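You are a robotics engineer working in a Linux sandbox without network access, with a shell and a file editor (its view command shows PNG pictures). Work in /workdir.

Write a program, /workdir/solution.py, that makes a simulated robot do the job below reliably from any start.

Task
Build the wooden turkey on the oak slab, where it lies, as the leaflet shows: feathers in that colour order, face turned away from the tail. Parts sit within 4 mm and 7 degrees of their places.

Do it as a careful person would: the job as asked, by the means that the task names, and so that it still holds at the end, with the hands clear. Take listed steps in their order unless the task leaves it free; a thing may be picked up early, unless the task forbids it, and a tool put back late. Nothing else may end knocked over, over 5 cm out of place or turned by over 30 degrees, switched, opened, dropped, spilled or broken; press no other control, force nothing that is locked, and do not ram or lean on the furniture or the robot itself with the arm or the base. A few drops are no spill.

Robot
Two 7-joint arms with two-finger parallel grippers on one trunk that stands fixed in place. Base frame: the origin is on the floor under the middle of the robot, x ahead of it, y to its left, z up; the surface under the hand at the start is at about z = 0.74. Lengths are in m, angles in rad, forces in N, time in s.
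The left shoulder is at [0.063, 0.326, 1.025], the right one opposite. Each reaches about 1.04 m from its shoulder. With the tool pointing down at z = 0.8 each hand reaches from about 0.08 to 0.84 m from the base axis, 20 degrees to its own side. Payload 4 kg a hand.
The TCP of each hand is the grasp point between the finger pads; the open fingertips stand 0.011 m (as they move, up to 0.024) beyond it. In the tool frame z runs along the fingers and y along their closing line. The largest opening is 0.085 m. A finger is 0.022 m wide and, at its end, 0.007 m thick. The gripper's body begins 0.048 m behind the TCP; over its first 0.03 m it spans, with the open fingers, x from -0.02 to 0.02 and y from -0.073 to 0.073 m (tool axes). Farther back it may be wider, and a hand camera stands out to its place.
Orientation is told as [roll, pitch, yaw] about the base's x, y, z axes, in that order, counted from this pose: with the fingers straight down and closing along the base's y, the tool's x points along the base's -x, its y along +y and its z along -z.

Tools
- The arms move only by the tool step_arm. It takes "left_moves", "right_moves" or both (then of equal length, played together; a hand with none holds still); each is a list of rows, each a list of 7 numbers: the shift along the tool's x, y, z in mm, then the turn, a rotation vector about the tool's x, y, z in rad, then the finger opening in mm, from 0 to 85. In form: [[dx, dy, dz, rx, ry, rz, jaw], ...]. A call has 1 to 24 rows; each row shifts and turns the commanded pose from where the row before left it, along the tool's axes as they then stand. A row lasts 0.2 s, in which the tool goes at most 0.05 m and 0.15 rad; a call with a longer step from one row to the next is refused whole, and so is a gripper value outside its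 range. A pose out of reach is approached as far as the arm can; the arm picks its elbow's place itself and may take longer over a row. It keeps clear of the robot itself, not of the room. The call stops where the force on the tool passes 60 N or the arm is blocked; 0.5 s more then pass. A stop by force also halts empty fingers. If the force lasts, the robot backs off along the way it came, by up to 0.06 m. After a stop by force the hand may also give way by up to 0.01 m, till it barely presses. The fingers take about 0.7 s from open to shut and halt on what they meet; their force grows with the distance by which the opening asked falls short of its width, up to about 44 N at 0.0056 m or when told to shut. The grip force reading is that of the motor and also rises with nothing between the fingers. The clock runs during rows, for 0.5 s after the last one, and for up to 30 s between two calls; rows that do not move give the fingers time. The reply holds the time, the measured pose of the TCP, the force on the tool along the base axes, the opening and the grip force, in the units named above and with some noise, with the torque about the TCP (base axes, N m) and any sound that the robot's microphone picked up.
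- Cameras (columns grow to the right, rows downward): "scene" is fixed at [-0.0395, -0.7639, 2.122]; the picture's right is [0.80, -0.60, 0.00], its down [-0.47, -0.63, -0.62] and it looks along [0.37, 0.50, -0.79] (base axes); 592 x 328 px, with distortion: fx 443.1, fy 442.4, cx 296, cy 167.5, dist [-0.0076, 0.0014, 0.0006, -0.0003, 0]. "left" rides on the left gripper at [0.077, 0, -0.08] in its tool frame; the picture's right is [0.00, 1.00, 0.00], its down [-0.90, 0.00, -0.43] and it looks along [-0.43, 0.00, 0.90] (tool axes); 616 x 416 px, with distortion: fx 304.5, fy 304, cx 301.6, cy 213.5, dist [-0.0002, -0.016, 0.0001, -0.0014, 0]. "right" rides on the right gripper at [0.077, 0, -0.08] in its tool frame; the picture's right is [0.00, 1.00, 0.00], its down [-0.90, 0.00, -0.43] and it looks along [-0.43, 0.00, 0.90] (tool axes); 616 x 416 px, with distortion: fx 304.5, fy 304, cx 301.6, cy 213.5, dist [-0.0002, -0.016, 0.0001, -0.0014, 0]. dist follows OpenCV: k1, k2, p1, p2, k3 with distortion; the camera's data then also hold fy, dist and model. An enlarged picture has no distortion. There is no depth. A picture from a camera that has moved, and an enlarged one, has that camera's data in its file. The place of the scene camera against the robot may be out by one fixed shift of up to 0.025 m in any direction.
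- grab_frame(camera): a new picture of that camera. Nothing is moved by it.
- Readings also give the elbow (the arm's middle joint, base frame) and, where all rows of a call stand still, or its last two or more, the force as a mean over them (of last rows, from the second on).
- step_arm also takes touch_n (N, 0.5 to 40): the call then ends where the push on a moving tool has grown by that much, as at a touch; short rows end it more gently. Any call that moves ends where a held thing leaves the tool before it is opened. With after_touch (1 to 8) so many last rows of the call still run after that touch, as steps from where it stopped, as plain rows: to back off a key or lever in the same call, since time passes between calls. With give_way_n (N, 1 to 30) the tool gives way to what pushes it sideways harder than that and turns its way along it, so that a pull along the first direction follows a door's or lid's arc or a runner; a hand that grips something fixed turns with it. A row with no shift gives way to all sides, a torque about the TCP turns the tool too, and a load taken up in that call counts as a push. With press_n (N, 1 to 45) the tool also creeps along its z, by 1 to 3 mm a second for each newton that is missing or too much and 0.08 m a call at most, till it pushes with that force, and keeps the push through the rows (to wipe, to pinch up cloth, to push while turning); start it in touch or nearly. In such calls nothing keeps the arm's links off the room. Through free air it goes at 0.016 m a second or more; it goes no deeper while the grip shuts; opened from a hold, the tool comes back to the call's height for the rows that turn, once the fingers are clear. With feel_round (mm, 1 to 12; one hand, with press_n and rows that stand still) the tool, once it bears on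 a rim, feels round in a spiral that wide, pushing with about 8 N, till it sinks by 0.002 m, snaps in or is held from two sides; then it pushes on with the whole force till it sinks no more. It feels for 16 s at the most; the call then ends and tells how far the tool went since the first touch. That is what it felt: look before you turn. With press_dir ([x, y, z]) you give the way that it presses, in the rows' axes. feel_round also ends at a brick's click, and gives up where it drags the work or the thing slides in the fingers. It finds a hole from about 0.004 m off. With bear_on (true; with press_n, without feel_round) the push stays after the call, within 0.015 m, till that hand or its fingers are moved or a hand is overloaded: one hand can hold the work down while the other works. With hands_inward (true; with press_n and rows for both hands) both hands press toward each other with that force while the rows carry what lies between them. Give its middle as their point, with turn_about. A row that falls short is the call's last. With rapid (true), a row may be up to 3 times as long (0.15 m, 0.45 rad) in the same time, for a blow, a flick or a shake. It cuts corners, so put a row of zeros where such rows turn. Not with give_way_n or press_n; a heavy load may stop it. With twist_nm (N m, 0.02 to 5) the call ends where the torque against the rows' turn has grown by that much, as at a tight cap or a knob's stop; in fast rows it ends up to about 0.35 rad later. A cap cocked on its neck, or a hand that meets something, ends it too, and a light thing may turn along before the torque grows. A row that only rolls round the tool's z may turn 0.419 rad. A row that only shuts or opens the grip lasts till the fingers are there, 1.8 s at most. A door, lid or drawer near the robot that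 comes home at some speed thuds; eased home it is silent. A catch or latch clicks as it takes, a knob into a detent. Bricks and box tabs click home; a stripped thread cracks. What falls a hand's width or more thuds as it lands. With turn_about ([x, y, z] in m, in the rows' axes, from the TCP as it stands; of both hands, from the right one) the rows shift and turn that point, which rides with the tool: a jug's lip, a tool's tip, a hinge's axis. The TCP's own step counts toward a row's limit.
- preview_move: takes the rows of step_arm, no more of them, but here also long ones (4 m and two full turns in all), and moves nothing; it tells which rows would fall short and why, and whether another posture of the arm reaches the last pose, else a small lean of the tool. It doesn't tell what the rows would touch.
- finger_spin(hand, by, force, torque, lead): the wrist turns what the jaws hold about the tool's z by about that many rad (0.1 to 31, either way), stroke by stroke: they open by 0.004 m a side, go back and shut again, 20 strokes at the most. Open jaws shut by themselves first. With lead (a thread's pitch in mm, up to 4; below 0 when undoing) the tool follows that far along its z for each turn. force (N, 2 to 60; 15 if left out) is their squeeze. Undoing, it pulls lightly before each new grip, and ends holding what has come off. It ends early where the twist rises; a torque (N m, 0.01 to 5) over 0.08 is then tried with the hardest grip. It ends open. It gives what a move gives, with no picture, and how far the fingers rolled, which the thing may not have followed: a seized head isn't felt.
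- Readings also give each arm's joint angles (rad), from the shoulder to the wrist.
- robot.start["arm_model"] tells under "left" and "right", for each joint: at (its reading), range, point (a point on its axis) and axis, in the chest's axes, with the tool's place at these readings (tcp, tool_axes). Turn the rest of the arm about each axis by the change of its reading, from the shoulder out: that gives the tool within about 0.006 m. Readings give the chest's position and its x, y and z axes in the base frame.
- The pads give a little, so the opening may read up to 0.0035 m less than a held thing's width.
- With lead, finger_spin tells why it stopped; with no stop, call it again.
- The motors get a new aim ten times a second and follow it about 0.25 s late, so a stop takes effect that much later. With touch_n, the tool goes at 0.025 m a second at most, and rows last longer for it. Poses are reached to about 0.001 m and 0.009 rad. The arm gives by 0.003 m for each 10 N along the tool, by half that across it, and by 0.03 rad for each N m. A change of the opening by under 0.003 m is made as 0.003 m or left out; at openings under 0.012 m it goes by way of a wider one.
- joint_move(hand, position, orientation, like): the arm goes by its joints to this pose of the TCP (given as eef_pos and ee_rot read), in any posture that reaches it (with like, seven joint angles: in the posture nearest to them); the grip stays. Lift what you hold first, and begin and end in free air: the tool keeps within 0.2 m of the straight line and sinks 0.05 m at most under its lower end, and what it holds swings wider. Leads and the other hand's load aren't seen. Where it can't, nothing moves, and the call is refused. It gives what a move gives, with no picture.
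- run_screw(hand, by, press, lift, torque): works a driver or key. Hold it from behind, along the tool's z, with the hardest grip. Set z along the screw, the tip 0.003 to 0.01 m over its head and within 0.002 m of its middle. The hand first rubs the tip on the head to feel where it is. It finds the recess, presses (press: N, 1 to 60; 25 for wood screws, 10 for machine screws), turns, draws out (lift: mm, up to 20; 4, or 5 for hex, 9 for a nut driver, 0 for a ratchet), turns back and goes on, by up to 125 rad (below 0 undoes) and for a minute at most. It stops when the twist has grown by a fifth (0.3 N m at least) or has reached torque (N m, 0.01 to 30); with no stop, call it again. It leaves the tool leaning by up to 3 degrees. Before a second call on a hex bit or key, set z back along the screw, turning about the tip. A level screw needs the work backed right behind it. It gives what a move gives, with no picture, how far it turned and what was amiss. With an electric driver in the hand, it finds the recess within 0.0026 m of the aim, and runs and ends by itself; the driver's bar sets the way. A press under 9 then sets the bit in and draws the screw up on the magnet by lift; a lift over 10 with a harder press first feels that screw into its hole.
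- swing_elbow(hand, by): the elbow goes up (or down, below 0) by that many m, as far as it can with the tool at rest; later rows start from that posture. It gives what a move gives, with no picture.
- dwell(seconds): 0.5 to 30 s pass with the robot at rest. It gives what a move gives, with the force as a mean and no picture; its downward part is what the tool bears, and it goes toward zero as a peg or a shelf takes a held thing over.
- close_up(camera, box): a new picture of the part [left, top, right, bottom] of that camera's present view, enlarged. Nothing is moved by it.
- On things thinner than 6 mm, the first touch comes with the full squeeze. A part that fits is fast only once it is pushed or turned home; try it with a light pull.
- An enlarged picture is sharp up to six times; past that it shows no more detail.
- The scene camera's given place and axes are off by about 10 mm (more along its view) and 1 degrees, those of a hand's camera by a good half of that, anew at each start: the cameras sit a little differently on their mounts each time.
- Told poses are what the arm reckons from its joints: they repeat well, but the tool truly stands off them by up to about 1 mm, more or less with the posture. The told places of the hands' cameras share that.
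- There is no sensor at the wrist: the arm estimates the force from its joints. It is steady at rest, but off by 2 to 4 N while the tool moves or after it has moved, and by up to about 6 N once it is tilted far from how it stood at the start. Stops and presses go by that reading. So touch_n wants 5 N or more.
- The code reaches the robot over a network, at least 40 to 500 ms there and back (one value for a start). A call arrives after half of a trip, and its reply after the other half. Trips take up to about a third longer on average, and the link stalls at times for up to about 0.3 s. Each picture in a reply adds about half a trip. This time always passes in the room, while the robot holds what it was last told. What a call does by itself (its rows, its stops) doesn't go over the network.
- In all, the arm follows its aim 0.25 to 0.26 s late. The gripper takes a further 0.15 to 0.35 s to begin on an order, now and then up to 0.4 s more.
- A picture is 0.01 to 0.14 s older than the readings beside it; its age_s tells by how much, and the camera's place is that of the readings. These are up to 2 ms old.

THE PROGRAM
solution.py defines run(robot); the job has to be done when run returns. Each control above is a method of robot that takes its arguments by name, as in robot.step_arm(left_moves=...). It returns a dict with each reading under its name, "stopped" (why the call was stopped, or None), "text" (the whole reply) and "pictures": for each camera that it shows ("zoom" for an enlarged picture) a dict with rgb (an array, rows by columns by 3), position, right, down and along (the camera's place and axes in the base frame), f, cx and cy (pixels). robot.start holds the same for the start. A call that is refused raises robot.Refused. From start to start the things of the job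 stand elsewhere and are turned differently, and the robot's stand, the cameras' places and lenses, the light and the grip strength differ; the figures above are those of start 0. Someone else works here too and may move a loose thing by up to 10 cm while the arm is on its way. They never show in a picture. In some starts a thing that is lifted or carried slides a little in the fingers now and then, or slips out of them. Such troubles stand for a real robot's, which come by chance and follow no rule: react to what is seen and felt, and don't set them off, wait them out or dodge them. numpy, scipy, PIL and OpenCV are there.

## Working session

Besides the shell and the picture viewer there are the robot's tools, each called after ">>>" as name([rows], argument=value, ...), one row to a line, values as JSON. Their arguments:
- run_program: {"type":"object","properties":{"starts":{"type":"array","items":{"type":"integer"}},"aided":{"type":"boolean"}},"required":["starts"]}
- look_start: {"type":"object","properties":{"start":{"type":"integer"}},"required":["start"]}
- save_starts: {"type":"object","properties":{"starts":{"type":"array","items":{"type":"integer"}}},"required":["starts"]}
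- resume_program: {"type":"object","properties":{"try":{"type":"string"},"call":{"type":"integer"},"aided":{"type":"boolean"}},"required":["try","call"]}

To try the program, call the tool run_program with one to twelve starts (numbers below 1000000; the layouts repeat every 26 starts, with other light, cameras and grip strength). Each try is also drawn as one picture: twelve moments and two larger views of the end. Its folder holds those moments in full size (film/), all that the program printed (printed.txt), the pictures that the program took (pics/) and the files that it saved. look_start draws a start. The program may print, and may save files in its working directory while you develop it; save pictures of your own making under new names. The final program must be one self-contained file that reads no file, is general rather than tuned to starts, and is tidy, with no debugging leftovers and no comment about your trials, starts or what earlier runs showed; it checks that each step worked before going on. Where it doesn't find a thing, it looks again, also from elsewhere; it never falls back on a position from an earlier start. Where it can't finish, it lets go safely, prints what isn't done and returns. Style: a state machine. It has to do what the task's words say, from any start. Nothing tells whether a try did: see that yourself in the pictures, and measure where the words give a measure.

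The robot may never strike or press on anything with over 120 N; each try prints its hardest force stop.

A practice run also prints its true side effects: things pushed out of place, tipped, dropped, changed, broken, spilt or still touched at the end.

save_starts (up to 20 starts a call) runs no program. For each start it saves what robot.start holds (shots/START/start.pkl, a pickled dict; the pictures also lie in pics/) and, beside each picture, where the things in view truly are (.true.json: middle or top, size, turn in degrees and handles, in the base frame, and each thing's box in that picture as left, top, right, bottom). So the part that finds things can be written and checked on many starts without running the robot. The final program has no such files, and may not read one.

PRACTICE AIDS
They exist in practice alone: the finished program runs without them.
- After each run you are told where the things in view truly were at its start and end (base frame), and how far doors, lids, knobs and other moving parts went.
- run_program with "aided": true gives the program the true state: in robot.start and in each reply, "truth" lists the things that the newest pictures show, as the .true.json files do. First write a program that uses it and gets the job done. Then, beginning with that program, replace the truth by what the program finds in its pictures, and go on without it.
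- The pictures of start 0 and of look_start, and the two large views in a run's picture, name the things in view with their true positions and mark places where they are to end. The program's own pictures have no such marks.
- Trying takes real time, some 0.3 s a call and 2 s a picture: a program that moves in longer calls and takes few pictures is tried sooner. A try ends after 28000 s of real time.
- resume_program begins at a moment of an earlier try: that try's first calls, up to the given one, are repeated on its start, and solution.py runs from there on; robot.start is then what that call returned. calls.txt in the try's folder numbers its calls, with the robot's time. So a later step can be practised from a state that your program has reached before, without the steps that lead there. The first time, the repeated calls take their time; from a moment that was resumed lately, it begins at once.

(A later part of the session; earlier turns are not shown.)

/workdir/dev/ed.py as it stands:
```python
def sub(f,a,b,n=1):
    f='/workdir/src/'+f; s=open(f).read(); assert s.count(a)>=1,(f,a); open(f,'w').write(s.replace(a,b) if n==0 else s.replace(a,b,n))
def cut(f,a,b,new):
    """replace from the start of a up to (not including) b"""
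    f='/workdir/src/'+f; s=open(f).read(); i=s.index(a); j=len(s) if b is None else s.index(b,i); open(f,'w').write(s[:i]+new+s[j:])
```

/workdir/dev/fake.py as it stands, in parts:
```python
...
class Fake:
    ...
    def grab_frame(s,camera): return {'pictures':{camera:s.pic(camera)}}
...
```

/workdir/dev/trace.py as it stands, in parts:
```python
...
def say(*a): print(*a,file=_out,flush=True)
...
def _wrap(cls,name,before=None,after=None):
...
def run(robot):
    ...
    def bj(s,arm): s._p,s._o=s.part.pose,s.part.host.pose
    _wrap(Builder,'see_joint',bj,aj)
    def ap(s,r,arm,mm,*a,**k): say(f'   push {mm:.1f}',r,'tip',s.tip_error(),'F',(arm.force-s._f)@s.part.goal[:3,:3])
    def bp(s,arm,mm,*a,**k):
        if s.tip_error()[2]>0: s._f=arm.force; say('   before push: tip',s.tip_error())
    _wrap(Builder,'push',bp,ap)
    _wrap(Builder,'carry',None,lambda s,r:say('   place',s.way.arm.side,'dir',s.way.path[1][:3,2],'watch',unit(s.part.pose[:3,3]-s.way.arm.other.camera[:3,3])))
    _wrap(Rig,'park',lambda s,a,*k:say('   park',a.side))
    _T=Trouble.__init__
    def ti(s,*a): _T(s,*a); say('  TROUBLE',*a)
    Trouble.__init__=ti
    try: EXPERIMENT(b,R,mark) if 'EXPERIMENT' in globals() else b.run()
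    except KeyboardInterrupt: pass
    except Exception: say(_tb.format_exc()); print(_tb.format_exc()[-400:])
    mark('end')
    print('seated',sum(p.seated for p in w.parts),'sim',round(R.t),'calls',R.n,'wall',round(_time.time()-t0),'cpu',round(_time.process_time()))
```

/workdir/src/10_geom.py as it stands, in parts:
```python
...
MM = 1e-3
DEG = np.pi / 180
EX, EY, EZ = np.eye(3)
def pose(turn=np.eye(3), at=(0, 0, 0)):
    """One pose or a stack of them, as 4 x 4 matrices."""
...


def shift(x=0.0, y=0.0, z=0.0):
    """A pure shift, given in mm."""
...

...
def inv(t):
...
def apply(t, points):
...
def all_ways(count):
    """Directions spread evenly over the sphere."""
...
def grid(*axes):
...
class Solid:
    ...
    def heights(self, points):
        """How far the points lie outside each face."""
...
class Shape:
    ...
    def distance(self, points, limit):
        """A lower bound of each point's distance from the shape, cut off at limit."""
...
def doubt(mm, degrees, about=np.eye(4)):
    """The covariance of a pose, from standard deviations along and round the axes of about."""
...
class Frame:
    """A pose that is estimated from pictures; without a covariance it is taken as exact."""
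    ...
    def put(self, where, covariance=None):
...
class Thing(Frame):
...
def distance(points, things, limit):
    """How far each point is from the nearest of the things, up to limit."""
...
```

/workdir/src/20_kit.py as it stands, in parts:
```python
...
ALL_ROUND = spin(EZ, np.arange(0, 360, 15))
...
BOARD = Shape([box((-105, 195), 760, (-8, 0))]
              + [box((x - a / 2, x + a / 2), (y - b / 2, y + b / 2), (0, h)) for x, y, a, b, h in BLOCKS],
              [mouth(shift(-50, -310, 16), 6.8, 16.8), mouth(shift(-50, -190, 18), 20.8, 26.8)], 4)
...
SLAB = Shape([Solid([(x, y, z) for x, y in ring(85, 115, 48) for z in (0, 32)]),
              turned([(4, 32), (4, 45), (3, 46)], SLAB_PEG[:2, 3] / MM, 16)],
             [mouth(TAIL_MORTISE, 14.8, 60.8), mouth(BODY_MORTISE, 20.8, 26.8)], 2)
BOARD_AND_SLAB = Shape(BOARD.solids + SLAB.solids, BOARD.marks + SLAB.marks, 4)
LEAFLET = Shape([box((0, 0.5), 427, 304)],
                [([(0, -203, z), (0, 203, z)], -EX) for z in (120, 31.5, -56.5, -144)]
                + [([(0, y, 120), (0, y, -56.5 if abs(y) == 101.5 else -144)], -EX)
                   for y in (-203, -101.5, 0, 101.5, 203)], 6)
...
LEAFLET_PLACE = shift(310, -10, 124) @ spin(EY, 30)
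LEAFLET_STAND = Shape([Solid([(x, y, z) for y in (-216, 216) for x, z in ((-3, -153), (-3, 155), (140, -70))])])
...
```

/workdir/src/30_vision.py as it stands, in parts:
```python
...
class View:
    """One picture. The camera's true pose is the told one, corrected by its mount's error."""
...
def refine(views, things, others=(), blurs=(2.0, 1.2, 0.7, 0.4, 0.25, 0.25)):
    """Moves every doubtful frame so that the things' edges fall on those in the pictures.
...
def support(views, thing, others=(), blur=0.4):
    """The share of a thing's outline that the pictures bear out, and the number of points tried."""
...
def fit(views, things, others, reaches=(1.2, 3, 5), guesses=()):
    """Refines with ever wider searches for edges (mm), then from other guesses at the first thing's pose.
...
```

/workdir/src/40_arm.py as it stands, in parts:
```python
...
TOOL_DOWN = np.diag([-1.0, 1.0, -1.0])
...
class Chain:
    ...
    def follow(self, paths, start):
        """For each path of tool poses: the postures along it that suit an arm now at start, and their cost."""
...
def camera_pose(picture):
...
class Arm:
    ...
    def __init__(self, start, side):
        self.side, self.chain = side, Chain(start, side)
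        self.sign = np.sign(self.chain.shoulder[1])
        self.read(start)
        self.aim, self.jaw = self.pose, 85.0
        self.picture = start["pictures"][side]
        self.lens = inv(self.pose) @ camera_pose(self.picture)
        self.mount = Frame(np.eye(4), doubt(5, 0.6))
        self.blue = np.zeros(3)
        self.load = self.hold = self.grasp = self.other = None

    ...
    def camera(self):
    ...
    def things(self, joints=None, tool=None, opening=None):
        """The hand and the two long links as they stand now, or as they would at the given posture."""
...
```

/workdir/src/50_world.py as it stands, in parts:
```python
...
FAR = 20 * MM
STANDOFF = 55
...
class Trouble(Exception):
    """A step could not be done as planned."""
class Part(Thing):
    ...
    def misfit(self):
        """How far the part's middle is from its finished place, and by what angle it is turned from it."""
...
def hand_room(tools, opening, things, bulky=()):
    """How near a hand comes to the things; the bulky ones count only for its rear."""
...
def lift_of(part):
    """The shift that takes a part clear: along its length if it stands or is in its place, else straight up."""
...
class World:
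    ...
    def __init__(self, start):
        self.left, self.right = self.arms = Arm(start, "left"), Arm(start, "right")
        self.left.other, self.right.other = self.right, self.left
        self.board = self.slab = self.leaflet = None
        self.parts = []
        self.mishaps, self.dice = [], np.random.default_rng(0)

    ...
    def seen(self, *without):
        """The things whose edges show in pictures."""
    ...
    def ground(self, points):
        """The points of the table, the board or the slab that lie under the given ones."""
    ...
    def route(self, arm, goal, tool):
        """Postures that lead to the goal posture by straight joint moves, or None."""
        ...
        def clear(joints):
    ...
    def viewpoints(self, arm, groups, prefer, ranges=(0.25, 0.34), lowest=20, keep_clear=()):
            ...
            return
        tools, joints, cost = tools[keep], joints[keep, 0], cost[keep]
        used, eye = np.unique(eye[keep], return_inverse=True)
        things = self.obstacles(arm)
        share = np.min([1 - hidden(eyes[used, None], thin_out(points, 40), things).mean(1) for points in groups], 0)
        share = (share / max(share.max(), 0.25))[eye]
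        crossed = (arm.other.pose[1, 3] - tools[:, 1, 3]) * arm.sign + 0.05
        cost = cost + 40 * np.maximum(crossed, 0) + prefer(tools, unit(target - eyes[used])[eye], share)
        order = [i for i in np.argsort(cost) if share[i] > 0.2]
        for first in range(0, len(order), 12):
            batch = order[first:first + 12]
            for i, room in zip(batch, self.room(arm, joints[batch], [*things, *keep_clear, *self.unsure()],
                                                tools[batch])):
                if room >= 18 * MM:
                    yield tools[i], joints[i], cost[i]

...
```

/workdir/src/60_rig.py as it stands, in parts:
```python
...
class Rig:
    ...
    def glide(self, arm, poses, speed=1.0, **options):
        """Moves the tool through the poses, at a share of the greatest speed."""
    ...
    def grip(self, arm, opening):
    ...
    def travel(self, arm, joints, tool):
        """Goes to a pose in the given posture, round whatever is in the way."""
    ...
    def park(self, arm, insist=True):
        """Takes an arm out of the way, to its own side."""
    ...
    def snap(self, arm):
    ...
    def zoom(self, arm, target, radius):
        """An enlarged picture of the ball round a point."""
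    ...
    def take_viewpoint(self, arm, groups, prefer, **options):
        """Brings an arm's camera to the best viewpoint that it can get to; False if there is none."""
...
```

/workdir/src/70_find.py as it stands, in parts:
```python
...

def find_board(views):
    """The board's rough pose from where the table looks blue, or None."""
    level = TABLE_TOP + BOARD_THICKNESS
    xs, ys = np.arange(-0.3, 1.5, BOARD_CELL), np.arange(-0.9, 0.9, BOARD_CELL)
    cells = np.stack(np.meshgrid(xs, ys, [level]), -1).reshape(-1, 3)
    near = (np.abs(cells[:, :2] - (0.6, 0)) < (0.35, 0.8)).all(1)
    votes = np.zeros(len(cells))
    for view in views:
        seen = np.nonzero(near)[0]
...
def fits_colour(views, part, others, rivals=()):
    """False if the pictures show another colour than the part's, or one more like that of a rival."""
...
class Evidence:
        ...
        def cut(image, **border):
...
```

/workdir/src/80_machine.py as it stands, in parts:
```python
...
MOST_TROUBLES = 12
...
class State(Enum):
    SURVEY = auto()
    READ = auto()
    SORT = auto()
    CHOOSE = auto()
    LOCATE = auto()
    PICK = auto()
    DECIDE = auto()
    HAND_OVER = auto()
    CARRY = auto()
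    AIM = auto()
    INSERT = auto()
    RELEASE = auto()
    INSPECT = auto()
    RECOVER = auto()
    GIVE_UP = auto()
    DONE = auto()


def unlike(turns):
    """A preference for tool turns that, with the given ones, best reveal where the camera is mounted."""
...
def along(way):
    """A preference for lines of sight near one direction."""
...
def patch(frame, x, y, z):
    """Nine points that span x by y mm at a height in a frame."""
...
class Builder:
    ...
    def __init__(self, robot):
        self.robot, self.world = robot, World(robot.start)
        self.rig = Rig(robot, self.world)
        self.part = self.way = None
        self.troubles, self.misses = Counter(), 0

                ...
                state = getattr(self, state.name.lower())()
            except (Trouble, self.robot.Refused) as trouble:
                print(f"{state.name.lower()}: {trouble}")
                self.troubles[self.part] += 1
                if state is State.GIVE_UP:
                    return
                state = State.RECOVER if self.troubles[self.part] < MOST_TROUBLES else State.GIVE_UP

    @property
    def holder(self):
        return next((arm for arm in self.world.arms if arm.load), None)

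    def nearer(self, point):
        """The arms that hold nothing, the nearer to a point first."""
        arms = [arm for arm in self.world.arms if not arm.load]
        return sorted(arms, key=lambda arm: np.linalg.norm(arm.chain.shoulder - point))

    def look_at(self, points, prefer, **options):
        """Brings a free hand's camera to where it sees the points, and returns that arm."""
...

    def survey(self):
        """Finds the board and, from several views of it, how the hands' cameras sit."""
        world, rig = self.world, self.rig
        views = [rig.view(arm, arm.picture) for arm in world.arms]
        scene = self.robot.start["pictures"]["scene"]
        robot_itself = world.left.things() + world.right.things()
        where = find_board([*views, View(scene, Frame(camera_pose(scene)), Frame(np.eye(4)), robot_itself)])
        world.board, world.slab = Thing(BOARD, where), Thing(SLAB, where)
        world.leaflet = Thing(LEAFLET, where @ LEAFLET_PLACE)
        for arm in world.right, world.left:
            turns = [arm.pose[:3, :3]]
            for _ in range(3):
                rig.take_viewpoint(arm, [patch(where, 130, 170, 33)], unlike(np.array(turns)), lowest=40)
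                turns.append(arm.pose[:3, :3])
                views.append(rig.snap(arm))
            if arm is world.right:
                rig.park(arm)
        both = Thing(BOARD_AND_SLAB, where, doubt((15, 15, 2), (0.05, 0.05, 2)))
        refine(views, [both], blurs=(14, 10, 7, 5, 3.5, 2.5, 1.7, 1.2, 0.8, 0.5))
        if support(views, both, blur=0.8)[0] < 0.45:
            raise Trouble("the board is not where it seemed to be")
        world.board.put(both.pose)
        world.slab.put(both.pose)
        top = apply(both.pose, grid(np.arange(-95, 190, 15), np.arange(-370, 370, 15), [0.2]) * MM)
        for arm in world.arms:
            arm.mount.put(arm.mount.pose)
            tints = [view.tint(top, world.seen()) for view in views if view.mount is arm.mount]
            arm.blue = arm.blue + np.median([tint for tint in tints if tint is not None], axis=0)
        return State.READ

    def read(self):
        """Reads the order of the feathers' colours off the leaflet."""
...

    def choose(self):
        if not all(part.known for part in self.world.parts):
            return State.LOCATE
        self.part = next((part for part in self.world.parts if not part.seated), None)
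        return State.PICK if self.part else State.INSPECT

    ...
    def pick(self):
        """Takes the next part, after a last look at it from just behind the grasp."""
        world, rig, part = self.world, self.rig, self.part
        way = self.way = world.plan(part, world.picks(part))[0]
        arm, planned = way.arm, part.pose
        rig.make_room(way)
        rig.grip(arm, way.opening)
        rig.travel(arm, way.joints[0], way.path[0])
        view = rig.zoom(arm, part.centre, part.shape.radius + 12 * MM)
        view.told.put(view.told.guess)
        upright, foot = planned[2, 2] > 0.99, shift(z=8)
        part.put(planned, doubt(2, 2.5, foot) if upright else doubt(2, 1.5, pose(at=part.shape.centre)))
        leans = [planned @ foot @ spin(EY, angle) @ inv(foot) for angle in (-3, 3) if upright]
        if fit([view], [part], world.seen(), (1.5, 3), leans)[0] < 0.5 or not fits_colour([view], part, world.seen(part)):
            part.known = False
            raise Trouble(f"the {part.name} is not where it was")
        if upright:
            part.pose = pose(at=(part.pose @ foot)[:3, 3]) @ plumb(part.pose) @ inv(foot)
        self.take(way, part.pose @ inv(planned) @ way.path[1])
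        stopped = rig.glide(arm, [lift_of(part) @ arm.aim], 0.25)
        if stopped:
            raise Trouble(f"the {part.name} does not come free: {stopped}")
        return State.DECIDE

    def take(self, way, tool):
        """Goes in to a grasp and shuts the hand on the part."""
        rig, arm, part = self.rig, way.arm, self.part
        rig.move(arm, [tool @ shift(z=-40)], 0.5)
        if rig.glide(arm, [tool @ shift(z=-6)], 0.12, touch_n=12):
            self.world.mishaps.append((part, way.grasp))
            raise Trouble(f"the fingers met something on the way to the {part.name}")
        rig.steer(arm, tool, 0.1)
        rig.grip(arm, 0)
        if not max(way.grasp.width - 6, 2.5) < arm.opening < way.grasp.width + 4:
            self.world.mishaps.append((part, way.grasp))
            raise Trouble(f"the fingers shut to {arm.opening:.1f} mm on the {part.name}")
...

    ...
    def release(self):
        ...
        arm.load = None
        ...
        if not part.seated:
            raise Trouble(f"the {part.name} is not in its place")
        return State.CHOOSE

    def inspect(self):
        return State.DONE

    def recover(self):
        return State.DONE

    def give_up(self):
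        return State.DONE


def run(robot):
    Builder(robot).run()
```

```bash
cd /workdir; PYTHONPATH=dev python3 - <<'E'
from ed import *
sub('80_machine.py','''        if fit([view], [part], world.seen(), (1.5, 3), leans)[0] < 0.5 or not fits_colour([view], part, world.seen(part)):
''','''        share = fit([view], [part], world.seen(), (1.5, 3), leans)[0]
        if share < (0.55 if fits_colour([view], part, world.seen(part)) else 0.8):
''')
sub('80_machine.py',"            self.world.mishaps.append((part, way.grasp))\n","",0)
sub('80_machine.py',"    RECOVER = auto()\n","    RECOVER = auto()\n    PUT_DOWN = auto()\n    CHECK_BOARD = auto()\n")
cut('80_machine.py',"        self.troubles, self.misses = Counter(), 0","    @property\n    def holder",'''        self.troubles, self.misses, self.inspections = Counter(), 0, 0
        self.failed = None

    def run(self):
        state = State.SURVEY
        while state is not State.DONE:
            try:
                state = getattr(self, state.name.lower())()
            except (Trouble, self.robot.Refused, ValueError, IndexError, cv2.error) as trouble:
                state = self.troubled(state, trouble)
        if not self.world.parts:
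            print("not done: the whole turkey")
        for part in self.world.parts:
            if not part.seated:
                print(f"not done: the {part.name}")

    def troubled(self, state, trouble):
        """Notes what went wrong, so that the next try is made differently, and picks the next state."""
        print(f"{state.name.lower()}: {trouble}")
        self.troubles[self.part] += 1
        self.world.shunned += [arm.camera[:3, 3] for arm in self.world.arms]
        if self.way:
            self.world.mishaps.append((self.part, getattr(self.way, "take", self.way).grasp))
        if state is State.GIVE_UP:
            return State.DONE
        if state is not State.RECOVER:
            self.failed = state
        return State.RECOVER if self.troubles[self.part] < MOST_TROUBLES + 3 else State.GIVE_UP

''')
sub('80_machine.py','''    def choose(self):
''','''    def choose(self):
        self.way = None
''')
sub('80_machine.py','''            raise Trouble(f"the {part.name} is not in its place")
''','''            raise Trouble(f"the {part.name} is not in its place")
        self.world.shunned.clear()
''')
cut('80_machine.py',"    def inspect(self):","def run(robot)",'''    def inspect(self):
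        """Looks the whole turkey over from two sides, and takes the hands away if all is well."""
        world, rig, views = self.world, self.rig, []
        self.part, self.inspections = None, self.inspections + 1
        middle = apply(world.slab.pose, np.array([0, 0, 0.12]))
        for side in (-1, 1):
            arm = self.look_at(middle + 0.05 * all_ways(20), along(world.slab.pose[:3, :3] @ (1, 0.5 * side, -0.9)),
                               ranges=(0.32, 0.38))
            views.append(rig.zoom(arm, middle, 135 * MM))
        for thing in [world.slab, *world.parts]:
            thing.put(thing.pose, doubt(1, 0.1) if thing is world.slab else doubt(1.5, 1.5))
        shares = fit(views, [world.slab, *world.parts], world.seen(), (1.2, 2.5))[1:]
        for part, share in zip(world.parts, shares):
            off, tilt = part.misfit()
            part.known = share > 0.3
            part.seated = part.known and off < 4 * MM and tilt < 7 * DEG
        loose = [part for part in world.parts if not part.seated]
        if loose and self.inspections < 3 and not any(part.seated and part.host in loose for part in world.parts):
            return State.CHOOSE
        for arm in world.arms:
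            rig.park(arm)
        return State.DONE

    def recover(self):
        """Gets both hands clear of what they are near, and goes on from where that leaves things."""
        count = self.troubles[self.part]
        for arm in sorted(self.world.arms, key=lambda arm: arm.load is not None):
            self.back_off(arm)
        if self.holder:
            return State.PUT_DOWN if count >= MOST_TROUBLES or count % 5 == 0 else State.DECIDE
        if count >= MOST_TROUBLES:
            return State.GIVE_UP
        if self.failed in (State.SURVEY, State.READ, State.SORT):
            for arm in self.world.arms:
                self.rig.park(arm)
            return self.failed
        return State.CHECK_BOARD

    def back_off(self, arm):
        """Draws a held part clear, or else lets go of it; draws an empty hand back."""
        world, rig, part = self.world, self.rig, arm.load
        arm.aim = arm.pose
        if part:
            if distance(apply(part.pose, part.shape.skin), world.things(part), FAR).min() > 8 * MM:
                return
            if not rig.glide(arm, [lift_of(part) @ arm.aim], 0.2, touch_n=25):
                return
            arm.load, part.known = None, False
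        near = world.things() + arm.other.things() + [part for part in world.parts if not part.known]
        if world.board and hand_room(arm.pose, arm.opening, near) < 12 * MM:
            if arm.jaw < arm.opening:
                rig.grip(arm, arm.opening + 10)
            rig.glide(arm, [arm.aim @ shift(z=-STANDOFF)], 0.25, touch_n=25)
            if self.part and not self.holder and not self.part.seated:
                self.part.known = False

    def put_down(self):
        """Lowers the held part onto a free spot and lets go of it."""
        world, rig, arm, part = self.world, self.rig, self.holder, self.holder.load
        spots = world.ground(apply(world.board.pose, grid((-160, 140), range(-400, 401, 50), [0]) * MM))
        free = distance(spots + 35 * MM * EZ, [Thing(LEAFLET_STAND, world.leaflet.pose), world.slab,
                                               *(p for p in world.parts if p.known and p is not part)], 0.12)
        tools = pose(TOOL_DOWN) @ ALL_ROUND[::3]
        lowest = np.minimum(apply(tools @ arm.hold, part.shape.corners)[..., 2].min(1), -25 * MM)
        tools = pose(at=spots[:, None] + np.outer(40 * MM - lowest, EZ)) @ tools
        joints, cost = arm.chain.follow(tools.reshape(-1, 1, 4, 4), arm.joints)
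        cost = cost - 150 * np.repeat(free, tools.shape[1])
        rig.park(arm.other)
        for i in np.argsort(cost)[:6]:
            if np.isfinite(cost[i]) and world.route(arm, joints[i, 0], tools.reshape(-1, 4, 4)[i]):
                rig.travel(arm, joints[i, 0], tools.reshape(-1, 4, 4)[i])
                break
        self.let_go(arm)
        return State.RECOVER

    def let_go(self, arm):
        """Lowers a hand until it or its load touches something, and opens it there."""
        part, arm.load = arm.load, None
        part.known = False
        drop = arm.pose[2, 3] - self.world.ground(arm.pose[None, :3, 3])[0, 2] - 25 * MM
        self.rig.glide(arm, [pose(at=-drop * EZ) @ arm.aim], 0.1, touch_n=6)
        part.pose = arm.pose @ arm.hold
        self.rig.grip(arm, arm.opening + 25)
        self.rig.glide(arm, [arm.aim @ shift(z=-STANDOFF)], 0.25, touch_n=25)

    def check_board(self):
        """Sees whether the board or the slab has been moved, and moves what stands on them along."""
        world, rig = self.world, self.rig
        board, slab = world.board.pose, world.slab.pose
        arm = self.look_at(patch(slab @ shift(-30), 110, 200, 33), along(-EZ), ranges=(0.36, 0.44), lowest=46)
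        views = [rig.snap(arm)]
        views[0].told.put(views[0].told.guess)
        for thing in world.board, world.slab:
            thing.put(thing.pose, doubt((10, 10, 0.3), (0.05, 0.05, 2)))
        if min(fit(views, [world.board, world.slab], world.seen(), (1.5, 4, 10))) < 0.5:
            world.board.put(board)
            world.slab.put(slab)
            world.board.pose = world.slab.pose = self.place_board(views, self.find_board(views))
        for part in world.parts:
            if part.seated:
                part.pose = world.slab.pose @ inv(slab) @ part.pose
            elif BOARD.solids[0].heights(apply(inv(board), part.centre) * (1, 1, 0)).max() < MM:
                part.pose = world.board.pose @ inv(board) @ part.pose
        return State.CHOOSE

    def give_up(self):
        if self.holder:
            self.let_go(self.holder)
        for arm in self.world.arms:
            self.rig.park(arm)
        return State.DONE


''')
cut('80_machine.py',"    def survey(self):","        top = apply(both.pose",'''    def find_board(self, views):
        """The board's rough pose, from the views and a picture of the whole scene."""
        scene = self.robot.grab_frame(camera="scene")["pictures"]["scene"]
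        arms = [thing for arm in self.world.arms for thing in arm.things()]
        where = bluest_place([*views, View(scene, Frame(camera_pose(scene)), Frame(np.eye(4)), arms)])
        if where is None:
            raise Trouble("the board is not in sight")
        return where

    @staticmethod
    def place_board(views, where):
        """The board's exact pose."""
        both = Thing(BOARD_AND_SLAB, where, doubt((15, 15, 2), (0.05, 0.05, 2)))
        refine(views, [both], blurs=(14, 10, 7, 5, 3.5, 2.5, 1.7, 1.2, 0.8, 0.5))
        if support(views, both, blur=0.8)[0] < 0.45:
            raise Trouble("the board is not where it seemed to be")
        return both.pose

    def survey(self):
        """Finds the board and, from several views of it, how the hands' cameras sit."""
        world, rig = self.world, self.rig
        for arm in world.arms:
            arm.mount.put(np.eye(4), doubt(5, 0.6))
        views = [rig.snap(arm) for arm in world.arms]
        where = self.find_board(views)
        world.board, world.slab = Thing(BOARD, where), Thing(SLAB, where)
        world.leaflet = Thing(LEAFLET, where @ LEAFLET_PLACE)
        for arm in world.right, world.left:
            turns = [arm.pose[:3, :3]]
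            for _ in range(3):
                rig.take_viewpoint(arm, [patch(where, 130, 170, 33)], unlike(np.array(turns)), lowest=40)
                turns.append(arm.pose[:3, :3])
                views.append(rig.snap(arm))
            if arm is world.right:
                rig.park(arm)
        world.board.pose = world.slab.pose = self.place_board(views, where)
''')
sub('80_machine.py',"top = apply(both.pose,","top = apply(world.board.pose,")
sub('70_find.py',"def find_board(views):","def bluest_place(views):")
sub('40_arm.py',"        self.mount = Frame(np.eye(4), doubt(5, 0.6))","        self.mount = Frame(np.eye(4))")
sub('50_world.py',"        self.mishaps, self.dice = [], np.random.default_rng(0)","        self.mishaps, self.shunned, self.dice = [], [], np.random.default_rng(0)")
sub('50_world.py','''        order = [i for i in np.argsort(cost) if''','''        for place in self.shunned:
            cost += 6 * (np.linalg.norm(eyes[used] - place, axis=1) < 0.09)[eye]
        order = [i for i in np.argsort(cost) if''')
E
python3 - <<'E'
s=open('/workdir/dev/trace.py').read()
s=s.replace("""    _T=Trouble.__init__
    def ti(s,*a): _T(s,*a); say('  TROUBLE',*a)
    Trouble.__init__=ti
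""","""    def tb(s,st,e):
        say('  TROUBLE',st.name,e if isinstance(e,Trouble) else _tb.format_exc())
        if sum(s.troubles.values())>=globals().get('MAXT',6): raise KeyboardInterrupt
    _wrap(Builder,'troubled',tb)
""")
open('/workdir/dev/trace.py','w').write(s)
E
./build.sh log trace
```

```text
2268 solution.py
```

>>> run_program(starts=[7,8,9,11], aided=true)

```text
start 7: the program ran to its end; ended at 1150 s after 807 calls; force stops 0; side effects: none; picture: runs/012_start7/film.png
truly, at the start (base frame, m): tail holder middle [0.75, -0.285, 0.807], turned -90.0 degrees; red feather middle [0.533, 0.265, 0.804], turned -90.0 degrees; orange feather middle [0.653, 0.145, 0.804], turned -90.0 degrees; yellow feather middle [0.533, 0.205, 0.804], turned -90.0 degrees; green feather middle [0.653, 0.265, 0.804], turned -90.0 degrees; yellow feather middle [0.653, 0.325, 0.804], turned -90.0 degrees; orange feather middle [0.533, 0.145, 0.804], turned -90.0 degrees; red feather middle [0.653, 0.205, 0.804], turned -90.0 degrees; turkey body middle [0.569, -0.323, 0.778], turned 7.0 degrees; turkey wing middle [0.645, -0.26, 0.789], turned -90.0 degrees; turkey wing middle [0.645, -0.325, 0.789], turned -90.0 degrees; turkey head middle [0.605, -0.464, 0.75], turned 92.0 degrees; turkey hat middle [0.755, 0.052, 0.762], turned 89.0 degrees; wooden pumpkin middle [0.74, -0.085, 0.768], turned -90.0 degrees; oak slab middle [0.59, -0.025, 0.771], turned -90.0 degrees; turkey board middle [0.635, -0.025, 0.753], turned -90.0 degrees
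truly, at the end (base frame, m): tail holder middle [0.631, -0.018, 0.821], turned -89.0 degrees; red feather middle [0.411, -0.466, 0.743], turned 161.0 degrees; orange feather middle [0.652, 0.15, 0.804], turned -90.0 degrees; yellow feather middle [0.532, 0.21, 0.804], turned -90.0 degrees; green feather middle [0.652, 0.27, 0.804], turned -90.0 degrees; yellow feather middle [0.652, 0.33, 0.804], turned -90.0 degrees; orange feather middle [0.532, 0.15, 0.804], turned -90.0 degrees; red feather middle [0.652, 0.21, 0.804], turned -90.0 degrees; turkey body middle [0.573, -0.317, 0.777], turned 6.0 degrees; turkey wing middle [0.646, -0.255, 0.789], turned -90.0 degrees; turkey wing middle [0.646, -0.32, 0.789], turned -90.0 degrees; turkey head middle [0.605, -0.464, 0.75], turned 92.0 degrees; turkey hat middle [0.756, 0.057, 0.762], turned 89.0 degrees; wooden pumpkin middle [0.741, -0.08, 0.768], turned -90.0 degrees; oak slab middle [0.591, -0.019, 0.771], turned -89.0 degrees; turkey board middle [0.636, -0.02, 0.753], turned -90.0 degrees
insert: the red feather does not go in
insert: the red feather does not go in
insert: the red feather does not go in
insert: the red feather does not go in
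insert: the red feather does not go in
pick: the fingers shut to 0.0 mm on the red feather
seated 1 sim 1150 calls 807 wall 1826 cpu 172

start 8: the program ran to its end; ended at 1268 s after 1058 calls; force stops 0; side effects: tk feather0 is still touched; picture: runs/012_start8/film.png
truly, at the start (base frame, m): tail holder middle [0.75, -0.285, 0.807], turned -90.0 degrees; red feather middle [0.533, 0.265, 0.804], turned -90.0 degrees; orange feather middle [0.653, 0.145, 0.804], turned -90.0 degrees; yellow feather middle [0.533, 0.205, 0.804], turned -90.0 degrees; green feather middle [0.653, 0.265, 0.804], turned -90.0 degrees; yellow feather middle [0.653, 0.325, 0.804], turned -90.0 degrees; orange feather middle [0.533, 0.145, 0.804], turned -90.0 degrees; red feather middle [0.653, 0.205, 0.804], turned -90.0 degrees; turkey body middle [0.553, -0.421, 0.788], turned 32.0 degrees; turkey wing middle [0.645, -0.26, 0.789], turned -90.0 degrees; turkey wing middle [0.645, -0.325, 0.789], turned -90.0 degrees; turkey head middle [0.635, -0.199, 0.758], turned 25.0 degrees; turkey hat middle [0.714, 0.001, 0.762], turned 175.0 degrees; wooden pumpkin middle [0.748, -0.065, 0.768], turned 10.0 degrees; oak slab middle [0.59, -0.025, 0.771], turned -90.0 degrees; turkey board middle [0.635, -0.025, 0.753], turned -90.0 degrees
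truly, at the end (base frame, m): tail holder middle [0.631, -0.018, 0.821], turned -89.0 degrees; red feather middle [0.631, -0.112, 0.874], turned -89.0 degrees; orange feather middle [0.651, 0.151, 0.804], turned -90.0 degrees; yellow feather middle [0.531, 0.211, 0.804], turned -90.0 degrees; green feather middle [0.651, 0.271, 0.804], turned -90.0 degrees; yellow feather middle [0.651, 0.331, 0.804], turned -90.0 degrees; orange feather middle [0.531, 0.151, 0.804], turned -90.0 degrees; red feather middle [0.651, 0.211, 0.804], turned -90.0 degrees; turkey body middle [0.553, -0.421, 0.788], turned 32.0 degrees; turkey wing middle [0.645, -0.254, 0.789], turned -90.0 degrees; turkey wing middle [0.645, -0.319, 0.789], turned -90.0 degrees; turkey head middle [0.635, -0.193, 0.758], turned 25.0 degrees; turkey hat middle [0.714, 0.006, 0.762], turned 175.0 degrees; wooden pumpkin middle [0.748, -0.06, 0.768], turned 10.0 degrees; oak slab middle [0.591, -0.019, 0.771], turned -89.0 degrees; turkey board middle [0.635, -0.019, 0.753], turned -90.0 degrees
insert: the red feather does not go in
insert: the red feather does not go in
insert: the red feather does not go in
insert: the red feather does not go in
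insert: the red feather does not go in
insert: the red feather does not go in
seated 1 sim 1268 calls 1058 wall 2074 cpu 170

start 9: the program ran to its end; ended at 1366 s after 1058 calls; force stops 0; side effects: tk feather0 is still touched; picture: runs/012_start9/film.png
truly, at the start (base frame, m): tail holder middle [0.75, -0.235, 0.807], turned -90.0 degrees; red feather middle [0.533, 0.315, 0.804], turned -90.0 degrees; orange feather middle [0.653, 0.195, 0.804], turned -90.0 degrees; yellow feather middle [0.533, 0.255, 0.804], turned -90.0 degrees; green feather middle [0.653, 0.315, 0.804], turned -90.0 degrees; yellow feather middle [0.653, 0.375, 0.804], turned -90.0 degrees; orange feather middle [0.533, 0.195, 0.804], turned -90.0 degrees; red feather middle [0.653, 0.255, 0.804], turned -90.0 degrees; turkey body middle [0.352, -0.171, 0.788], turned 106.0 degrees; turkey wing middle [0.645, -0.21, 0.789], turned -90.0 degrees; turkey wing middle [0.645, -0.275, 0.789], turned -90.0 degrees; turkey head middle [0.698, -0.366, 0.757], turned -177.0 degrees; turkey hat middle [0.773, 0.028, 0.762], turned -8.0 degrees; wooden pumpkin middle [0.715, 0.015, 0.768], turned -174.0 degrees; oak slab middle [0.59, 0.025, 0.771], turned -90.0 degrees; turkey board middle [0.635, 0.025, 0.753], turned -90.0 degrees
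truly, at the end (base frame, m): tail holder middle [0.631, 0.033, 0.821], turned -90.0 degrees; red feather middle [0.633, -0.061, 0.874], turned -88.0 degrees; orange feather middle [0.652, 0.201, 0.804], turned -90.0 degrees; yellow feather middle [0.532, 0.261, 0.804], turned -90.0 degrees; green feather middle [0.652, 0.321, 0.804], turned -90.0 degrees; yellow feather middle [0.652, 0.381, 0.804], turned -90.0 degrees; orange feather middle [0.532, 0.201, 0.804], turned -90.0 degrees; red feather middle [0.652, 0.261, 0.804], turned -90.0 degrees; turkey body middle [0.352, -0.171, 0.788], turned 106.0 degrees; turkey wing middle [0.646, -0.204, 0.789], turned -90.0 degrees; turkey wing middle [0.646, -0.269, 0.789], turned -90.0 degrees; turkey head middle [0.698, -0.366, 0.757], turned -177.0 degrees; turkey hat middle [0.774, 0.034, 0.762], turned -8.0 degrees; wooden pumpkin middle [0.716, 0.021, 0.768], turned -174.0 degrees; oak slab middle [0.591, 0.032, 0.771], turned -89.0 degrees; turkey board middle [0.636, 0.031, 0.753], turned -90.0 degrees
insert: the red feather does not go in
insert: the red feather does not go in
insert: the red feather does not go in
insert: the red feather does not go in
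insert: the red feather does not go in
insert: the red feather does not go in
seated 1 sim 1365 calls 1058 wall 2093 cpu 167

start 11: the program ran to its end; ended at 826 s after 711 calls; force stops 0; side effects: tk feather0 is still touched; picture: runs/012_start11/film.png
truly, at the start (base frame, m): tail holder middle [0.75, -0.235, 0.807], turned -90.0 degrees; red feather middle [0.533, 0.315, 0.804], turned -90.0 degrees; orange feather middle [0.653, 0.195, 0.804], turned -90.0 degrees; yellow feather middle [0.533, 0.255, 0.804], turned -90.0 degrees; green feather middle [0.653, 0.315, 0.804], turned -90.0 degrees; yellow feather middle [0.653, 0.375, 0.804], turned -90.0 degrees; orange feather middle [0.533, 0.195, 0.804], turned -90.0 degrees; red feather middle [0.653, 0.255, 0.804], turned -90.0 degrees; turkey body middle [0.616, -0.151, 0.796], turned -179.0 degrees; turkey wing middle [0.645, -0.21, 0.789], turned -90.0 degrees; turkey wing middle [0.645, -0.275, 0.789], turned -90.0 degrees; turkey head middle [0.631, -0.378, 0.75], turned 93.0 degrees; turkey hat middle [0.733, 0.129, 0.762], turned -141.0 degrees; wooden pumpkin middle [0.776, 0.003, 0.768], turned 92.0 degrees; oak slab middle [0.59, 0.025, 0.771], turned -90.0 degrees; turkey board middle [0.635, 0.025, 0.753], turned -90.0 degrees
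truly, at the end (base frame, m): tail holder middle [0.63, 0.04, 0.83], turned -89.0 degrees; red feather middle [0.662, -0.085, 0.877], turned 70.0 degrees; orange feather middle [0.651, 0.198, 0.804], turned -90.0 degrees; yellow feather middle [0.531, 0.258, 0.804], turned -90.0 degrees; green feather middle [0.651, 0.318, 0.804], turned -90.0 degrees; yellow feather middle [0.651, 0.378, 0.804], turned -90.0 degrees; orange feather middle [0.531, 0.198, 0.804], turned -90.0 degrees; red feather middle [0.651, 0.258, 0.804], turned -90.0 degrees; turkey body middle [0.617, -0.149, 0.796], turned 177.0 degrees; turkey wing middle [0.645, -0.207, 0.789], turned -90.0 degrees; turkey wing middle [0.645, -0.272, 0.789], turned -90.0 degrees; turkey head middle [0.631, -0.378, 0.75], turned 93.0 degrees; turkey hat middle [0.733, 0.132, 0.762], turned -141.0 degrees; wooden pumpkin middle [0.776, 0.006, 0.768], turned 92.0 degrees; turkey board middle [0.635, 0.028, 0.753], turned -90.0 degrees; oak slab middle [0.591, 0.029, 0.771], turned -89.0 degrees
carry: no free way for the right arm
insert: the red feather does not go in
insert: the red feather does not go in
insert: the red feather does not go in
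insert: the red feather does not go in
release: the red feather is not in its place
seated 1 sim 825 calls 711 wall 1446 cpu 148
```

```bash
cd /workdir; sed -n '/PICK red/,$p' runs/012_start9/trace.txt | head -48; echo; sed -n '/PICK red/,$p' runs/012_start11/trace.txt | head -40
```

```text
[84|195s] PICK red feather
   park left
   take right w6 c0.3 at[ 0.   -4.56 89.9 ] z[ 0.    0.5  -0.87] dir [-0.    0.5  -0.87] corr [-0.38 -0.88  0.21  0.02 -0.01 -0.1 ] open 30
     opening 6.0 F [ 0.6  0.8 -0.2] err [-0.14 -0.08 -0.99 -0.21  0.08 -0.14]
[93|218s] DECIDE red feather
   hold True 0.99 moved(tool axes) [ 0.04  0.22 -1.27 -0.4  -0.75 -0.36]
[94|218s] CARRY red feather
   place right dir [ 0.    0.49 -0.87] watch [ 0.8  -0.22 -0.56]
[98|238s] AIM red feather
   joint[100] [0.96 0.96] tip [-1.78 -3.31 23.56] rot [-0.19  0.52  0.41] part [-0.57 -3.35  1.59 -0.35  0.39  0.59] host [ 0.52 -0.59 -0.6 ]
   joint[104] [0.96 0.96] tip [-0.9   0.93  9.66] rot [ 0.5  -0.1   0.03] part [-1.02 -0.26 -0.02  0.01  0.31  0.26] host [-0.2  -0.42 -0.17]
   joint[108] [0.96 0.95] tip [ 0.71 -0.    4.81] rot [-0.18 -0.34  0.05] part [ 0.43  0.56  0.07  0.11 -0.11 -0.07] host [-0.21  0.48  0.34]
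[108|245s] INSERT red feather
   before push: tip [ 0.04 -0.02  1.45]
   push 5.9 None tip [-0.06  0.36 -5.03] F [-0.2   1.45  1.29]
   push 15.0 None tip [ -0.07   0.38 -19.09] F [-0.6   0.91  2.03]
   push 4.0 None tip [  1.36   0.25 -19.17] F [-1.79  2.51  7.67]
   joint[116] [0.95 0.96] tip [ -0.41   0.19 -19.04] rot [-0.27 -0.95  0.76] part [ 0.19 -0.25 -0.24 -0.13 -0.04  0.26] host [ 0.16  0.33 -0.29]
   push 4.0 None tip [  0.1    0.39 -19.27] F [-2.84  2.93 11.68]
   joint[119] [0.95 0.95] tip [ -0.67   0.43 -19.08] rot [-0.17 -1.24  1.15] part [-0.05  0.05 -0.01  0.07  0.13  0.  ] host [-0.14  0.29 -0.05]
   push 4.0 None tip [  0.67  -0.31 -19.65] F [-3.56  1.85 16.32]
   joint[122] [0.96 0.96] tip [ -1.22   0.74 -19.08] rot [ 0.94 -1.6   1.81] part [-0.76  1.47  0.63  1.21  0.34 -0.12] host [-0.34 -0.06  0.25]
   push -24.1 None tip [-3.73  1.37 -6.11] F [ 1.33  0.   -0.9 ]
[123|265s] AIM red feather
   joint[125] [0.96 0.94] tip [-1.67  2.16 -6.1 ] rot [ 2.12 -0.37  0.67] part [ 0.    1.01  0.36  0.75 -0.08  0.24] host [ 0.59 -0.61  0.26]
   joint[129] [0.96 0.96] tip [1.93 0.43 8.61] rot [-0.04  0.61 -1.03] part [ 0.5   0.57 -0.11  0.   -0.25 -0.39] host [ 0.74  0.53 -0.54]
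   joint[133] [0.96 0.93] tip [-0.24 -0.46  3.72] rot [-0.19 -0.28 -0.25] part [ 0.46 -0.89 -0.01 -0.21 -0.27 -0.19] host [-0.03 -0.1   0.44]
[133|273s] INSERT red feather
   before push: tip [ 0.87 -0.03  1.09]
   push 5.6 None tip [ 2.07 -0.38  0.09] F [0.08 0.38 6.34]
   before push: tip [ 2.07 -0.38  0.09]
   push -4.9 None tip [ 0.97 -0.47  0.26] F [ 0.52 -0.41 -5.09]
[140|284s] AIM red feather
   joint[142] [0.96 0.96] tip [ 2.07 -0.99  1.22] rot [-0.52 -0.68 -0.46] part [ 0.91 -0.29  0.12 -0.26 -0.47 -0.33] host [-0.17  0.78 -0.25]
   joint[146] [0.97 0.93] tip [-0.55 -0.35  8.75] rot [0.13 0.43 0.53] part [-1.01  0.38 -0.39  0.14  0.44  0.52] host [ 0.03 -0.39  0.25]
   joint[150] [0.96 0.96] tip [-0.46  0.06  4.49] rot [-0.06  0.37 -0.16] part [-0.33  0.18  0.13  0.21  0.09 -0.07] host [ 0.06  0.17 -0.38]
[150|291s] INSERT red feather
   before push: tip [1.38 0.33 0.9 ]
   push 5.4 None tip [3.45 0.2  0.6 ] F [-0.6   1.72  7.81]
   before push: tip [3.45 0.2  0.6 ]
   push -4.4 None tip [1.65 0.21 0.49] F [ 2.11 -0.83 -6.36]
[157|301s] AIM red feather
   joint[159] [0.96 0.96] tip [ 2.97 -0.98  1.15] rot [-0.16 -0.72 -0.19] part [ 1.22 -0.84  0.06 -0.57 -0.54 -0.44] host [ 0.27  0.4  -0.18]
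   joint[163] [0.96 0.96] tip [-0.54  1.09  8.07] rot [0.13 0.1  0.57] part [-0.81  0.49  0.02  0.47  0.57  0.38] host [-0.2  -0.33  0.26]
   joint[167] [0.97 0.96] tip [0.89 0.24 3.62] rot [ 0.1  -0.45  0.22] part [ 0.43  0.16  0.53 -0.01 -0.19 -0.02] host [-0.02 -0.18 -0.22]
[167|308s] INSERT red feather
   before push: tip [-1.19  0.01  1.74]
   push 6.2 None tip [-1.19  0.43 -4.71] F [0.7  2.08 0.39]

[72|143s] PICK red feather
   park left
   take right w6 c0.3 at[ 0.   -4.56 89.9 ] z[ 0.    0.5  -0.87] dir [ 0.    0.5  -0.87] corr [ 0.47 -1.2  -0.16  0.01  0.03 -0.  ] open 30
     opening 5.9 F [ 0.3  0.  -0.5] err [-0.58  0.78 -0.25  0.19 -0.21 -0.13]
[82|170s] DECIDE red feather
   hold True 0.96 moved(tool axes) [ 2.34  0.58 -1.83  0.51  0.74  0.24]
[83|170s] CARRY red feather
   place right dir [-0.    0.51 -0.86] watch [ 0.81 -0.22 -0.55]
[87|188s] AIM red feather
   joint[89] [0.96 0.94] tip [-1.58  3.99 20.56] rot [0.65 0.5  0.85] part [-1.83  3.81 -1.07  1.    0.09  0.97] host [0.28 1.   1.57]
   joint[93] [0.95 0.95] tip [-1.75  1.    8.09] rot [0.84 1.   0.74] part [-2.12  0.46  1.25  0.7   1.17  0.47] host [-0.25 -2.17 -0.72]
   joint[97] [0.95 0.95] tip [ 1.63 -1.25  3.32] rot [-0.53 -0.98 -0.23] part [ 0.96 -0.59 -1.45 -0.48 -0.54 -0.2 ] host [-0.04  1.32 -0.9 ]
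   joint[101] [0.95 0.95] tip [-0.11  0.08  3.9 ] rot [-0.04  0.05  0.16] part [-0.17 -0.31 -0.72 -0.15  0.16  0.32] host [-0.04  0.2  -0.26]
[101|196s] INSERT red feather
   before push: tip [ 0.64 -0.06  1.27]
   push 5.8 None tip [ 1.57  0.13 -0.7 ] F [-1.09 -1.25  6.2 ]
   push -5.7 None tip [ 0.96 -0.45  0.93] F [-0.6  -0.23  0.21]
[108|205s] AIM red feather
   joint[110] [0.96 0.96] tip [-0.42  0.55  0.23] rot [ 0.35 -0.02 -0.24] part [-0.7   0.7   0.02  0.26  0.32 -0.16] host [ 0.26 -0.79  0.1 ]
[110|205s] INSERT red feather
   before push: tip [ 0.2  -0.02  1.52]
   push 6.0 None tip [-0.19  1.07 -4.02] F [ 0.41  1.37 -1.17]
   push 16.0 None tip [  0.23   0.89 -19.13] F [ 0.3   0.77 -0.94]
   push 4.0 None tip [  0.59   1.31 -19.69] F [-2.1   0.88  5.69]
   joint[117] [0.95 0.94] tip [ -1.03   0.8  -19.07] rot [ 0.54 -0.68  0.91] part [-0.28  0.02 -0.15  0.15  0.18  0.14] host [-0.46  1.11  0.15]
   push 4.0 None tip [ -0.14   0.42 -19.28] F [-1.76  0.95  9.75]
   joint[120] [0.94 0.94] tip [ -0.43   0.48 -19.03] rot [ 0.56 -1.42  1.17] part [ 0.78  0.06  0.43  0.13 -0.28 -0.43] host [-0.03 -0.17  0.1 ]
   push 4.0 None tip [  0.38  -1.24 -19.97] F [-3.28  0.7  11.44]
   joint[123] [0.94 0.92] tip [ -0.44   0.76 -19.06] rot [ 2.23 -1.69  1.97] part [-0.27  2.44  0.62  1.97 -0.    0.02] host [-0.41  0.18  0.1 ]
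   push -24.1 None tip [-2.44  1.32 -5.56] F [-1.31 -1.19 -1.86]
[124|219s] AIM red feather
   joint[126] [0.95 0.96] tip [-0.22  1.   -5.09] rot [ 4.38 -1.3   0.99] part [ 1.26  1.51  0.31  0.81 -0.57 -0.06] host [ 0.75 -0.68  0.7 ]
   joint[130] [0.95 0.93] tip [1.4  1.9  9.06] rot [-1.11  1.31 -0.76] part [-0.51  0.65  0.5   0.34  0.09  0.17] host [ 0.32  0.42 -0.75]
   joint[134] [0.94 0.94] tip [-0.02 -1.8   3.92] rot [-0.44 -0.32 -0.76] part [ 1.16 -1.57 -0.27 -0.27 -0.5  -0.35] host [ 0.12  0.02 -0.06]
   joint[138] [0.96 0.92] tip [-0.26  0.55  3.84] rot [-0.05  0.13  0.25] part [-1.14  0.9   0.19  0.08  0.41  0.26] host [-0.18 -0.19 -0.03]
[138|227s] INSERT red feather
   before push: tip [ 0.77 -0.26  0.49]
   push 5.0 None tip [2.54 0.01 0.47] F [-0.42  0.48  6.17]
   before push: tip [2.54 0.01 0.47]
   push -4.5 None tip [0.03 0.1  0.57] F [ 0.01 -2.5  -3.87]
```

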